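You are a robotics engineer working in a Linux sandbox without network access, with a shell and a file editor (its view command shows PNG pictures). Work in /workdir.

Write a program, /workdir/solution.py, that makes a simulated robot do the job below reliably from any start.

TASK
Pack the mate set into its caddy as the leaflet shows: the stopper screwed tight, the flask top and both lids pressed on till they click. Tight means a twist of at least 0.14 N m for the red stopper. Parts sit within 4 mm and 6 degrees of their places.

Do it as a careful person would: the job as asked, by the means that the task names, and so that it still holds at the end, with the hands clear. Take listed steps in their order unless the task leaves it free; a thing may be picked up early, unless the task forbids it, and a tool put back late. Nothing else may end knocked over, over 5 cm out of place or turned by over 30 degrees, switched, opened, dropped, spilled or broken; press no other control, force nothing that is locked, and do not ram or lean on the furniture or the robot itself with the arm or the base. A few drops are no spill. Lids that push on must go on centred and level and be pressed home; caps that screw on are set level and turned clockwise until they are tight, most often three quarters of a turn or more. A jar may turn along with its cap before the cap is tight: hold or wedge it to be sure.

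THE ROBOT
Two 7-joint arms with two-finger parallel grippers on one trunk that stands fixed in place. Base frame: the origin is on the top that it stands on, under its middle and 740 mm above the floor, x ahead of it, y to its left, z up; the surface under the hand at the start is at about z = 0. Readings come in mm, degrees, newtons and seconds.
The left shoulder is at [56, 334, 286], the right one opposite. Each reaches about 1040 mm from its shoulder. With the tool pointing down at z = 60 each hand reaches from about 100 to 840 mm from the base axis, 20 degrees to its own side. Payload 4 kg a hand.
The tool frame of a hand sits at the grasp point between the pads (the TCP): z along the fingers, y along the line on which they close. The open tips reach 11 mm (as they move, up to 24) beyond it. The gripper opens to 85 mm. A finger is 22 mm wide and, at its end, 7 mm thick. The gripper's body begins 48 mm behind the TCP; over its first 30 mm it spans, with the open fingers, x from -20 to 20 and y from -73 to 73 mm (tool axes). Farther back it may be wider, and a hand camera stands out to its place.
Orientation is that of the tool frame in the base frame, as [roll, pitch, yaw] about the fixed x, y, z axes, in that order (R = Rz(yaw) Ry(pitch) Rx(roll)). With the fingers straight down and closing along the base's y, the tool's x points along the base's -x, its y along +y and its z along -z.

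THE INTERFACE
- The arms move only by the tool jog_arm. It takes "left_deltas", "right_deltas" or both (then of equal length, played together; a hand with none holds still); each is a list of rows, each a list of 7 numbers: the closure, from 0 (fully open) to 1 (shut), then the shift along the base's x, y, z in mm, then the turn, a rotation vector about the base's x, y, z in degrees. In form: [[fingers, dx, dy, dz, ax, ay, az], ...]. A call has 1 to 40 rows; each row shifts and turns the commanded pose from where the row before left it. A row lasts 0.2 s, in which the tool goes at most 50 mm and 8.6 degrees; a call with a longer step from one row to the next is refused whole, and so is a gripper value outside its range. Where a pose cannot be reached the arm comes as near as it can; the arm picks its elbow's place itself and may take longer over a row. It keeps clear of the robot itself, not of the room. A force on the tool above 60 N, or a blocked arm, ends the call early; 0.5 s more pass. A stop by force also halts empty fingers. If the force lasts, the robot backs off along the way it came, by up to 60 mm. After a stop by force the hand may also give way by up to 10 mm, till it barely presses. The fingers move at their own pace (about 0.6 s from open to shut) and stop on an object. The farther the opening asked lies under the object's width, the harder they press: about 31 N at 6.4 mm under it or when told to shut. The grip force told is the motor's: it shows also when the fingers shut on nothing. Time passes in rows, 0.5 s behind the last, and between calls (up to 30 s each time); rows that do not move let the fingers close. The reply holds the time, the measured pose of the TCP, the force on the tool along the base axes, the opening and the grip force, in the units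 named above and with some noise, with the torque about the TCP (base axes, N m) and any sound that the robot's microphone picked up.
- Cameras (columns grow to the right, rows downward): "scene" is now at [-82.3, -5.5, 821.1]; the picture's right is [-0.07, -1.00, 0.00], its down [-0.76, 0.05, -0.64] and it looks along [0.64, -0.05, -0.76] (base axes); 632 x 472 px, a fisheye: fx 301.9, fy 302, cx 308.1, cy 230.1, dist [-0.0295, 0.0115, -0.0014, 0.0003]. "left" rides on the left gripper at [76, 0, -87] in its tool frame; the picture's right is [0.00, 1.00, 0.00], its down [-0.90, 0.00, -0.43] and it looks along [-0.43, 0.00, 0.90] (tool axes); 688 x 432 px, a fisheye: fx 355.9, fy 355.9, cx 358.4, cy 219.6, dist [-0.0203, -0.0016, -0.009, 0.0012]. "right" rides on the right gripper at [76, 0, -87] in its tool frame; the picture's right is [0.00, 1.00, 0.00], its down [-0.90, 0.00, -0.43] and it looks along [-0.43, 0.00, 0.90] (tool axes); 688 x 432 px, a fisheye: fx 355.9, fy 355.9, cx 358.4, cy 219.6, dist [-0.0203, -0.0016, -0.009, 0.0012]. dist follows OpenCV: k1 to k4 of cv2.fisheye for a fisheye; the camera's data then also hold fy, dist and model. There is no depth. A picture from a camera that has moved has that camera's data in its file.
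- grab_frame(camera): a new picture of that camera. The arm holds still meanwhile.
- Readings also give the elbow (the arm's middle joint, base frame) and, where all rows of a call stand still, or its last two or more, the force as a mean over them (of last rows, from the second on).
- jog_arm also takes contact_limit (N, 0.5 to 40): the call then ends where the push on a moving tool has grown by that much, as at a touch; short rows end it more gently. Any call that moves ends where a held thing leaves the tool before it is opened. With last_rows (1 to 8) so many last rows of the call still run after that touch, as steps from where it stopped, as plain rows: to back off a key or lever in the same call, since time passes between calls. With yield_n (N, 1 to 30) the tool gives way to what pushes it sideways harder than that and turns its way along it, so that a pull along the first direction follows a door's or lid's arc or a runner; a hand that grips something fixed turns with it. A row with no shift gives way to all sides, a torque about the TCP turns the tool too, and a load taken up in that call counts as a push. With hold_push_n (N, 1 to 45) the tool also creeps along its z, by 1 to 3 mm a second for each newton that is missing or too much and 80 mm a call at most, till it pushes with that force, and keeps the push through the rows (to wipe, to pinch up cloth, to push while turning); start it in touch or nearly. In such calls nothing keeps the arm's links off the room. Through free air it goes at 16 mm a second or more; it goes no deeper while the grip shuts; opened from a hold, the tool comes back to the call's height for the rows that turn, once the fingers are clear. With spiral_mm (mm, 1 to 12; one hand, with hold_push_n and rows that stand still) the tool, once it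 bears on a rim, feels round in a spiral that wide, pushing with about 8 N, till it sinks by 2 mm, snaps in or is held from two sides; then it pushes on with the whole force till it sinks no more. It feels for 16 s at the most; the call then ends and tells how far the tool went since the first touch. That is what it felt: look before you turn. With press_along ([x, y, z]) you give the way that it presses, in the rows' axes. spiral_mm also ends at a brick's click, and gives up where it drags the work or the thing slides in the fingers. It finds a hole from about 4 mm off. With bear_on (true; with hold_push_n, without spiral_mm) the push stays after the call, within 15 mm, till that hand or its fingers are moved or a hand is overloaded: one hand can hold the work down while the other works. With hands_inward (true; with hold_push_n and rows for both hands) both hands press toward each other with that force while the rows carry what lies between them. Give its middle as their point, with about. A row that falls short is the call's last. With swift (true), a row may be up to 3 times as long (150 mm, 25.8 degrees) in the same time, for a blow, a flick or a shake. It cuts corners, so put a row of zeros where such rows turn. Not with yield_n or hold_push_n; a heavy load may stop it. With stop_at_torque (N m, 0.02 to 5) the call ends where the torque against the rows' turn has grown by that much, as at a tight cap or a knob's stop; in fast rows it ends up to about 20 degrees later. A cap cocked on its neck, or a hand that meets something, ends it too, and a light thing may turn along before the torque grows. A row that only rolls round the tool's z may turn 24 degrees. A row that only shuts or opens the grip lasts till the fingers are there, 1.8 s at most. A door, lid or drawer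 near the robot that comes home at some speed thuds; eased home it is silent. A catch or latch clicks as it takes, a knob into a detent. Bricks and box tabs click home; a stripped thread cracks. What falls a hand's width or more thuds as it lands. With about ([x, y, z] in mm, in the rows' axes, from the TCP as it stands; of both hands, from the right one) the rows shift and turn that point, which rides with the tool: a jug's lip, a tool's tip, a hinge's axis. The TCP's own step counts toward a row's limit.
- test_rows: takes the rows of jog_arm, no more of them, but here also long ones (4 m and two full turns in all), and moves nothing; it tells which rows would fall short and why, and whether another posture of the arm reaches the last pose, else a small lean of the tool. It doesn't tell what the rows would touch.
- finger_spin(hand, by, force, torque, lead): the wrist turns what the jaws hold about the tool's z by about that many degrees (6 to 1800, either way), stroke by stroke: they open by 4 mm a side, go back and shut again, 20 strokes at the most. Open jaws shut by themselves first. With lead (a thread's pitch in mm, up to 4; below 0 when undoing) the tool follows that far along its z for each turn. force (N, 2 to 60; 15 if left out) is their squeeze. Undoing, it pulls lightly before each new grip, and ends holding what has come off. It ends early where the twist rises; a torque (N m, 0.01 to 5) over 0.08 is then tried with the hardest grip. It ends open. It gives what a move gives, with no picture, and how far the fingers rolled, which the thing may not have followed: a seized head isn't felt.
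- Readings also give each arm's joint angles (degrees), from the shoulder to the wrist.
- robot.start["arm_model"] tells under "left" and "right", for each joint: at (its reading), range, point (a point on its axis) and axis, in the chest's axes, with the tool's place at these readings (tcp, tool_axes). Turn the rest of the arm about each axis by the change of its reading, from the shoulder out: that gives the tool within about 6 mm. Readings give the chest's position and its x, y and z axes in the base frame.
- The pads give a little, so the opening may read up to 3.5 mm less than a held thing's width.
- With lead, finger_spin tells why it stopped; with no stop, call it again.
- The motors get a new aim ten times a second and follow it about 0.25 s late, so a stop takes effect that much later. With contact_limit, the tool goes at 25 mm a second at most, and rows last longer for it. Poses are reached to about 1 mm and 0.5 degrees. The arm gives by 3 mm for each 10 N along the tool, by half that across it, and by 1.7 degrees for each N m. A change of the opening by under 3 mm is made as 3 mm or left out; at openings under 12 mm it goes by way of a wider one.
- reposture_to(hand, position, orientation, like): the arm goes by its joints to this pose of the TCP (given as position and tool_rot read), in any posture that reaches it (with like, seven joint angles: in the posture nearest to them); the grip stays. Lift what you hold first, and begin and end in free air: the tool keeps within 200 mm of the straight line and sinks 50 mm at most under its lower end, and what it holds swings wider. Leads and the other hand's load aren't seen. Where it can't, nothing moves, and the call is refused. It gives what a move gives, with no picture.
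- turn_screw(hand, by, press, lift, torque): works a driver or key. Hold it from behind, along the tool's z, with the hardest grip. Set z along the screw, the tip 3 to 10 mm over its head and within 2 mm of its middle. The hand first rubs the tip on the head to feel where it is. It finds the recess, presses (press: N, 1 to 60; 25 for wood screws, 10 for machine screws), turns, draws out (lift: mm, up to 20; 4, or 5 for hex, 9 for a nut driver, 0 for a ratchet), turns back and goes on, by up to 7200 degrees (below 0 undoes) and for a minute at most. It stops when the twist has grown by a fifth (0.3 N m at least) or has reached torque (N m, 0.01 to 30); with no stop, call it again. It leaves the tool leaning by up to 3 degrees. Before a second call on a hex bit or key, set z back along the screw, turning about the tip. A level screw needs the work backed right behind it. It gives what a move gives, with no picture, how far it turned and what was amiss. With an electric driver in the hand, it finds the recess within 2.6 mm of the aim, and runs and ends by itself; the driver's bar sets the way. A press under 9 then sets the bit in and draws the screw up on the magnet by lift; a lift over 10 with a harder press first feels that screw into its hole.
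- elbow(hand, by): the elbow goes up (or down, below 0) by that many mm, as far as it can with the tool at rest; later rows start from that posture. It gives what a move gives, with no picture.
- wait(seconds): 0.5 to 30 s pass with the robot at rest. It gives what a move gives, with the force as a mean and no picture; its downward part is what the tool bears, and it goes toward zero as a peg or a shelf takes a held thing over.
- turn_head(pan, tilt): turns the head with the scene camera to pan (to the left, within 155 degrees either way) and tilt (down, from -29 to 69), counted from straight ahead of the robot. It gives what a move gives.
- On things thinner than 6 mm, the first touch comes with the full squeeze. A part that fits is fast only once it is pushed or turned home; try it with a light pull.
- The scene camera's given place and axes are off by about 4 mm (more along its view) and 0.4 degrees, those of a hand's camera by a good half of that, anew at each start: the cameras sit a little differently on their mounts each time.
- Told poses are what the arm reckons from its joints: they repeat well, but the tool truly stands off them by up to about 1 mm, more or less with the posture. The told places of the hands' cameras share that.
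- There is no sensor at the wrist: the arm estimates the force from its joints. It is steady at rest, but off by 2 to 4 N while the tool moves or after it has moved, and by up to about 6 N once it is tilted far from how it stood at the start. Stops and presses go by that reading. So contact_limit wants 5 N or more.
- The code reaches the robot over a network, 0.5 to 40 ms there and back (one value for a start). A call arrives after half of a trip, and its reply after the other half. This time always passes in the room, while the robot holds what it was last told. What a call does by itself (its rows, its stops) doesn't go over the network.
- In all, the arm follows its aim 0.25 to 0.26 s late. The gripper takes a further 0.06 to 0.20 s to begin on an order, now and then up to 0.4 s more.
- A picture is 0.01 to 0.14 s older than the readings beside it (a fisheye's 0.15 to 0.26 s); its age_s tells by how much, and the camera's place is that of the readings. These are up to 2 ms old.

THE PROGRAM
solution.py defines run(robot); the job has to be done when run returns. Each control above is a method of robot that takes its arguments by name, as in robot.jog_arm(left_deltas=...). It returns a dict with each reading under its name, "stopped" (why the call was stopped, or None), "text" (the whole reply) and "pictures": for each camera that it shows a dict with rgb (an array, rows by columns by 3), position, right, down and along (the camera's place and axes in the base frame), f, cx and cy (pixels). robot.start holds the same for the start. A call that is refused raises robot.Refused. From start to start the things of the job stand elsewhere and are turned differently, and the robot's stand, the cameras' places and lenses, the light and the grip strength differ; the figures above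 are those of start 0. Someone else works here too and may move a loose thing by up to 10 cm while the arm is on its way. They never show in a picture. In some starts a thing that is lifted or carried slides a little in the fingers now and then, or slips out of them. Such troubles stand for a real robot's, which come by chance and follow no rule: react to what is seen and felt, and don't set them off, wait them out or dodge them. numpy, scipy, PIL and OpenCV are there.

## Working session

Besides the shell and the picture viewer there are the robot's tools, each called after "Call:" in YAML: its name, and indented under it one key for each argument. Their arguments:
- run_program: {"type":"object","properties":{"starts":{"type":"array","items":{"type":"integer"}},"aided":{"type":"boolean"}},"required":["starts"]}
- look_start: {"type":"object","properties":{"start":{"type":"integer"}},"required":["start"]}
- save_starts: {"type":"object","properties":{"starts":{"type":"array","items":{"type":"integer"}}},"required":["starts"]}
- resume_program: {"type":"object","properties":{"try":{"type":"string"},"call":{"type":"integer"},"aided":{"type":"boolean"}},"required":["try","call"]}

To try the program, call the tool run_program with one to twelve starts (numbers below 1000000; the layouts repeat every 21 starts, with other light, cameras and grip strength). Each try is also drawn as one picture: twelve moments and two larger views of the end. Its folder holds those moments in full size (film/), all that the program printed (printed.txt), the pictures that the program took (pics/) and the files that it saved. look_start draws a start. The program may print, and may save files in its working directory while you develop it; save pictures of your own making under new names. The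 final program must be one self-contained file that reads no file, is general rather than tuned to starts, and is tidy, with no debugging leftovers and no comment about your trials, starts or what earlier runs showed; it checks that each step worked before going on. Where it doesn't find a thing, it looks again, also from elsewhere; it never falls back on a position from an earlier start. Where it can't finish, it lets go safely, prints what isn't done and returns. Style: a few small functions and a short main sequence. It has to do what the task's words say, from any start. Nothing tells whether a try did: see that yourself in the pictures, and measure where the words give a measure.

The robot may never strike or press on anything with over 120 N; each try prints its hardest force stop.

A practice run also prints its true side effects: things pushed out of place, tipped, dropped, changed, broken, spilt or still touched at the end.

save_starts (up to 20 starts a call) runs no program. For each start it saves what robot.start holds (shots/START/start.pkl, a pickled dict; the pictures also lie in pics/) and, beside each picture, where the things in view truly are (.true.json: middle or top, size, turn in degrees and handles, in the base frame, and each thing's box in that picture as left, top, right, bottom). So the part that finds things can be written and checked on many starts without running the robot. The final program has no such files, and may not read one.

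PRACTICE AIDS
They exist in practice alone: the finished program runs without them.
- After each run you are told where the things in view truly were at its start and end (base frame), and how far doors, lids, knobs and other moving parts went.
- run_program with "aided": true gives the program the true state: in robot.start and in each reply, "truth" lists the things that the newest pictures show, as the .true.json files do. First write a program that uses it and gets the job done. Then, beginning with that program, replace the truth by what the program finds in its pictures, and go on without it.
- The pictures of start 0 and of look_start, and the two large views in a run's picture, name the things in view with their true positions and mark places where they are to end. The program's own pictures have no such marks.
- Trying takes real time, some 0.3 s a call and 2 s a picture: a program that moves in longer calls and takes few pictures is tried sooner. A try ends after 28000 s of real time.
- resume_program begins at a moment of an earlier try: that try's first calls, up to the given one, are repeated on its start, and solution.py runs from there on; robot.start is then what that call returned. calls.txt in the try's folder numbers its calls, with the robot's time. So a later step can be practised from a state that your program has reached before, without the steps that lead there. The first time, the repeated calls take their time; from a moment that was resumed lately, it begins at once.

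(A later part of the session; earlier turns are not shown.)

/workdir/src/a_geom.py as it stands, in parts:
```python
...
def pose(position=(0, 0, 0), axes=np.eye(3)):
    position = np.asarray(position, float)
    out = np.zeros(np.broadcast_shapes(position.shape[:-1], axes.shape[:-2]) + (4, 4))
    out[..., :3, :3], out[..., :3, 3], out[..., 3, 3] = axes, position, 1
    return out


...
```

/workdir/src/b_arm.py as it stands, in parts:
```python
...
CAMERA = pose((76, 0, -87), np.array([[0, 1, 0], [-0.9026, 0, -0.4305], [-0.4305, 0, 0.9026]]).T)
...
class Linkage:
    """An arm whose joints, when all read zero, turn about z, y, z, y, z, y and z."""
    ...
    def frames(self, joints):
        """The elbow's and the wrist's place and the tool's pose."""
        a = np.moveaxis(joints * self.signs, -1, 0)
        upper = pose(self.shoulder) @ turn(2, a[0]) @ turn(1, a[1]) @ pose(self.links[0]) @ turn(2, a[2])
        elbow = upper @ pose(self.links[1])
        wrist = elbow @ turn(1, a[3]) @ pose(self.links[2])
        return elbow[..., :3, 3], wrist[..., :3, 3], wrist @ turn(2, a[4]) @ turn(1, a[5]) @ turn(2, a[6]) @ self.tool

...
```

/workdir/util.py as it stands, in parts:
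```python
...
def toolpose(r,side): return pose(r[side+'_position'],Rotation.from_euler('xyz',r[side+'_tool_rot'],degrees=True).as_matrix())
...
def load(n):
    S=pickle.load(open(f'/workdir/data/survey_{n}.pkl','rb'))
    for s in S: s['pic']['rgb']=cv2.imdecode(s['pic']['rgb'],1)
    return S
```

```bash
cd /workdir && ls runs | tail -40 | tr '\n' ' '; grep -rhoE "stop [A-Za-z][^{]*\{[^}]*\}" runs/*/printed.txt | sed -E 's/[0-9.]+/N/g' | sort | uniq -c | sort -rn | head -20; grep -rhi -E "spil|dropp|slip" runs/*/*.txt | head; ls runs/$(ls runs | tail -1); python3 - <<'E'
from util import *
st=pickle.load(open('shots/0/start.pkl','rb')); print(st.keys()); print(st['arm_model']['left']['range'])
for sd,sg in(('left',-1),('right',1)):
    l=Linkage(st,sd); print(l.frames(np.array([60*sg,-5,0,100,0,75,0.])))
print(st['text'][:1500])
E
```

```text
002_start0 003_start0 004_start0 005_start9 006_start15 007_start4 008_start4 009_start4 010_start4 011_start4 012_start4 013_start4 014_start4 015_start4 016_start4 017_start1 017_start10 017_start2 017_start5 018_start0 018_start11 018_start12 018_start13 018_start14 018_start15 018_start3 018_start4 018_start6 018_start7 018_start8 018_start9      25 stop None {"right joints allow a turn about the tool's z of": [N, -N]}
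      9 stop None {"left joints allow a turn about the tool's z of": [N, -N]}
      3 stop stopped in row N (right hand): the force on the tool changed by as much as was asked; the commanded pose now lies on the row's line, as far along as the tool got {"right joints allow a turn about the tool's z of": [N, -N], 'stopped in row N (right hand)': "the force on the tool changed by as much as was asked; the commanded pose now lies on the row's line, as far along as the tool got"}
      3 stop None {'fingers rolled': N, 'strokes': N}
      2 stop stopped in row N (left hand): the force on the tool changed by as much as was asked; the commanded pose now lies on the row's line, as far along as the tool got {"left joints allow a turn about the tool's z of": [N, -N], 'stopped in row N (left hand)': "the force on the tool changed by as much as was asked; the commanded pose now lies on the row's line, as far along as the tool got"}
      2 stop None {}
      1 stop None {"right joints allow a turn about the tool's z of": [N, -N], 'heard': 'snap'}
calls.txt
film
film.png
pics
printed.txt
solution.py
survey.pkl
dict_keys(['stopped', 'text', 'clock', 'left_position', 'left_tool_rot', 'left_wrist_force', 'left_torque', 'left_width', 'left_grasp_force', 'left_joint angles', 'left_elbow', 'right_position', 'right_tool_rot', 'right_wrist_force', 'right_torque', 'right_width', 'right_grasp_force', 'right_joint angles', 'right_elbow', 'chest position', 'chest axes', 'head pan, tilt', 'pictures', 'arm_model'])
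[[-175.0, 175.0], [-126.0, 126.0], [-175.0, 175.0], [2.0, 145.0], [-175.0, 175.0], [-117.0, 117.0], [-175.0, 175.0]]
(array([ 37.2, 300.9, 704.9]), array([199.4, 568.9, 677.5]), array([[  0.5,   0.9,   0.1, 226.4],
       [  0.9,  -0.5,   0.2, 615.3],
       [  0.2,   0. ,  -1. , 372.7],
       [  0. ,   0. ,   0. ,   1. ]]))
(array([  46.5, -364.4,  704.9]), array([197.4, -89.9, 677.6]), array([[  0.5,   0.9,   0.1, 224.2],
       [  0.9,  -0.5,   0.2, -43.3],
       [  0.2,   0. ,  -1. , 372.8],
       [  0. ,   0. ,   0. ,   1. ]]))
clock: 0.0
left_position: [315.6, 726.9, 296.3]
left_tool_rot: [179.9, 0.0, 179.9]
left_wrist_force: [-0.1, -0.2, -0.4]
left_torque: [0.03, -0.01, 0.0]
left_width: 85.1
left_grasp_force: 0.0
left_joint angles: [-48.9, 23.0, 13.0, 79.7, -5.2, 77.8, -118.0]
left_elbow: [165.0, 459.0, 673.0]
right_position: [454.3, -66.5, 287.8]
right_tool_rot: [180.0, 0.0, -179.9]
right_wrist_force: [0.0, 0.0, -0.1]
right_torque: [0.0, 0.0, -0.01]
right_width: 85.1
right_grasp_force: 0.0
right_joint angles: [25.4, 24.4, -12.7, 79.6, 5.4, 76.6, 141.9]
right_elbow: [217.9, -261.1, 670.0]
chest position: [0.2, 0.0, 285.7]
chest axes: [[1.0, 0.0, 0.0], [0.0, 1.0, 0.0], [0.0, 0.0, 1.0]]
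head pan, tilt: [-4.0, 49.9]
```

```bash
cd /workdir && for r in 013 014 015 016; do echo == $r; tail -n 12 runs/${r}_start4/printed.txt | cut -c1-330; done; tail -n 8 runs/015_start4/calls.txt | cut -c1-250
```

```text
== 013
   rel -1.0 flask -124.0 [164.0, 194.0] Tq 0.68 L -0.13 tool 28.0 200.7 F [-2.8  2.7 -0.5] None []
   rel -1.0 flask -124.0 [164.0, 194.0] Tq 0.64 L -0.24 tool 24.7 200.7 F [-4.4  1.2 -1.6] None []
   rel -1.0 flask -124.0 [164.0, 194.0] Tq 0.69 L -0.18 tool 20.0 200.7 F [-3.2  2.2  0.4] None []
   rel -1.0 flask -124.0 [164.0, 194.0] Tq 0.52 L -0.18 tool 15.9 200.9 F [-1.9  3.5  1. ] None []
   rel -1.0 flask -124.0 [164.0, 194.0] Tq 0.66 L -0.13 tool 12.1 201.0 F [-2.3  3.2  0. ] None []
   rel -1.0 flask -124.0 [164.0, 194.0] Tq 0.8 L -0.28 tool 8.4 201.0 F [-2.7  3.8  3.8] None []
   rel 0.0 flask -125.0 [164.0, 194.0] Tq 0.83 L -0.47 tool 5.0 201.3 F [-2.2  2.9  2.6] None []
   rel -1.0 flask -124.0 [164.0, 194.0] Tq 0.61 L -0.3 tool 0.2 201.4 F [-2.5  2.8  3. ] None []
   rel -1.0 flask -124.0 [164.0, 194.0] Tq 0.49 L -0.23 tool -3.9 201.5 F [-2.8  3.6  2.3] None []
   rel -1.0 flask -124.0 [164.0, 194.0] Tq 0.75 L -0.35 tool -7.9 201.5 F [-3.   3.7  3.7] None []
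   rel 0.0 flask -125.0 [164.0, 193.0] Tq 0.88 L -0.41 tool -11.5 201.6 F [-1.7  3.1  1.8] None []
   rel 0.0 flask -123.0 [164.0, 193.0] Tq -0.12 L 0.62 tool -13.1 200.5 F [-0.3  1.5  0.6] None []
== 014
left_grasp_force: 33.9
left_joint angles: [1.6, 84.1, -50.9, 69.0, -15.1, 83.0, 122.6]
left_elbow: [478.0, 325.8, 333.9]
right_position: [339.5, -61.8, 203.6]
right_tool_rot: [-179.9, 1.3, -9.6]
right_wrist_force: [-1.1, 0.2, -1.2]
right_mean force: [-1.11, -0.02, -1.31]
right_torque: [0.05, -0.18, -0.03]
right_width: 51.4
right_grasp_force: 0.0
right_joint angles: [70.0, 19.7, 36.0, 10
   rel 0.0 flask -122.0 [164.0, 193.0] Tq -0.03 L 0.75 tool -9.6 203.6 F [-1.1  0.2 -1.2] the twist at the wrist rose to the torque asked for []
== 015
lifted t 367.2 p [401.9, 355.4, 142.5] F [-0.2, -1.0, -2.4] Tq [0.18, 0.02, 0.04] w 43.7 g 34.5 stop None {"left joints allow a turn about the tool's z of": [360.0, -110.0]}
inhand [ 0.12  0.1  74.08] [-0.  0. -1.] 0.7198349539763497
hover 240.0 1.6128843613763308 19.18127192053094
inhand [-0.15 -0.18 74.65] [-0.02  0.01 -1.  ] 0.70718627876802
host [436.39 -15.07   0.07] 0.9374702273950957
inhand [-0.85 -0.49 76.49] [-0.02  0.   -1.  ] 0.6446641683966834
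host [436.35 -15.06   0.04] 0.9286124722193125
err [ 0.1  -0.15  3.21] [ 37.3  36.6  -0.4  90.3  -1.1  52.5 -96.6]
lower t 380.4 p [455.1, 14.7, 86.8] F [-1.7, -0.8, -0.2] Tq [0.11, -0.07, 0.02] w 43.7 g 34.4 stop stopped in row 13 (left hand): the force on the tool changed by as much as was asked; the commanded pose now lies on the row's line, as far along as the tool got {"left joints allow a turn about the tool's z of": [320.0, -120.0], '
    TRUE white tin ([455.0, 14.0, 55.0], 1, [12.0, 98.0])
foot [453.75  12.6   10.45]
open t 383.3 p [455.8, 15.4, 87.5] F [0.8, 0.2, -1.2] Tq [-0.05, 0.02, -0.09] w 59.6 g 0.1 stop None {"left joints allow a turn about the tool's z of": [320.0, -120.0]}
== 016
inhand [-2.54 -0.52 84.92] [ 0.03  0.01 -1.  ] 0.7395507648651847
hover 15.0 0.6595748523736884 21.312328656867464
inhand [-2.22 -0.79 85.04] [ 0.03  0.01 -1.  ] 0.7346337787163408
host [435.26 -14.74   0.01] 0.896547712377991
inhand [-2.15 -0.85 85.55] [ 0.02  0.01 -1.  ] 0.7435017956517956
host [435.45 -15.03   0.28] 0.9025587289499936
err [-0.09  0.53  3.16] [39.4 45.7  0.4 69.8  0.7 63.2 -9.4]
lower p [521.5, 42.0, 99.0] F [-2.3, -0.7, 1.2] w 52.5 g 33.3 stop stopped in row 12 (right hand): the force on the tool changed by as mu None
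    TRUE gourd ([522.0, 41.0, 51.0], 1, [12.0, 91.0])
foot [520.38  42.03  14.12]
open p [520.5, 42.1, 99.7] F [-0.7, 2.0, 0.1] w 68.8 g 0.1 stop  None
    TRUE gourd ([521.0, 41.0, 51.0], 0, [12.0, 90.0])
192 375.9 s wait
193 375.9 s grab_frame
194 377.3 s jog_arm
195 380.4 s jog_arm
196 380.4 s grab_frame
197 381.8 s jog_arm
198 383.3 s jog_arm
199 385.0 s jog_arm
```

```bash
cd /workdir && python3 - <<'E'
from util import *
for n in range(0,20,2):
    st=pickle.load(open(f'shots/{n}/start.pkl','rb'))
    o=[]
    for sd in('left','right'):
        p=st['pictures'][sd]; M=np.linalg.inv(toolpose(st,sd))@pose(p['position'],np.c_[p['right'],p['down'],p['along']])
        o+=[M[:3,3],Rotation.from_matrix(CAMERA[:3,:3].T@M[:3,:3]).as_rotvec(degrees=True).round(2),round(p['f']),p['rgb'].shape[:2]]
    print(n,*o,st['pictures']['scene']['position'].round() if hasattr(st['pictures']['scene']['position'],'round') else st['pictures']['scene']['position'],Linkage(st,'left').shoulder,Linkage(st,'right').shoulder)
E
```

```text
0 [ 76.2  -0.3 -86.9] [-0.  -0.  -0.1] 356 (432, 688) [ 76.5   0.5 -86.4] [ 0. -0. -0.] 356 (432, 688) [-82.  -6. 821.] [ 60.2 330.  285.7] [  60.2 -330.   285.7]
2 [ 75.3  -0.1 -87. ] [-0.1 -0.   0. ] 356 (432, 688) [ 75.5  -1.3 -86.4] [-0.1 -0.1 -0.1] 356 (432, 688) [-95.   8. 806.] [ 59.8 330.  285.8] [  60.  -330.   285.8]
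4 [ 75.5   0.4 -87.2] [ 0.   0.  -0.1] 356 (432, 688) [ 74.3   0.2 -86.5] [ 0.1  0.  -0.1] 356 (432, 688) [-83.  -9. 820.] [ 59.9 329.9 285.8] [  59.9 -330.1  285.8]
6 [ 75.9   0.5 -87.5] [0. 0. 0.] 356 (432, 688) [ 75.2   1.6 -85.8] [-0. -0.  0.] 356 (432, 688) [-89.  -2. 812.] [ 60.1 330.  285.9] [  60.1 -330.   285.9]
8 [ 75.6  -0.6 -87.2] [ 0.  -0.   0.1] 356 (432, 688) [ 76.6  -0.9 -86.3] [ 0.  -0.1  0. ] 356 (432, 688) [-88.  20. 817.] [ 59.8 329.9 285.9] [  59.8 -330.1  285.9]
10 [ 75.4   0.2 -87.1] [ 0.1  0.1 -0. ] 356 (432, 688) [ 74.7   0.8 -86.6] [0.1 0.  0. ] 356 (432, 688) [-105.   37.  808.] [ 59.8 330.  286. ] [  60. -330.  286.]
12 [ 75.4  -0.7 -87.3] [-0.1 -0.   0.1] 356 (432, 688) [ 75.9  -1.3 -86.2] [-0.1 -0.1  0. ] 356 (432, 688) [-100.  -20.  804.] [ 60.1 329.9 285.8] [  59.9 -330.1  285.8]
14 [ 75.6  -0.3 -87.3] [-0.  -0.1 -0. ] 356 (432, 688) [ 77.   -0.4 -86.3] [-0.  -0.1 -0. ] 356 (432, 688) [-69.   7. 849.] [ 60.  329.7 285.8] [  60.  -330.3  285.8]
16 [ 75.7   0.6 -87.3] [-0.   0.   0.1] 356 (432, 688) [ 74.7   1.1 -86.5] [-0.   0.   0.1] 356 (432, 688) [-79.  31. 836.] [ 59.8 330.  285.9] [  60.  -330.   285.9]
18 [ 75.6  -0.5 -87.1] [-0.   0.   0.1] 356 (432, 688) [ 76.1  -1.2 -86.3] [ 0. -0.  0.] 356 (432, 688) [-81.  19. 826.] [ 60.  329.9 285.9] [  60.  -330.1  285.9]
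```

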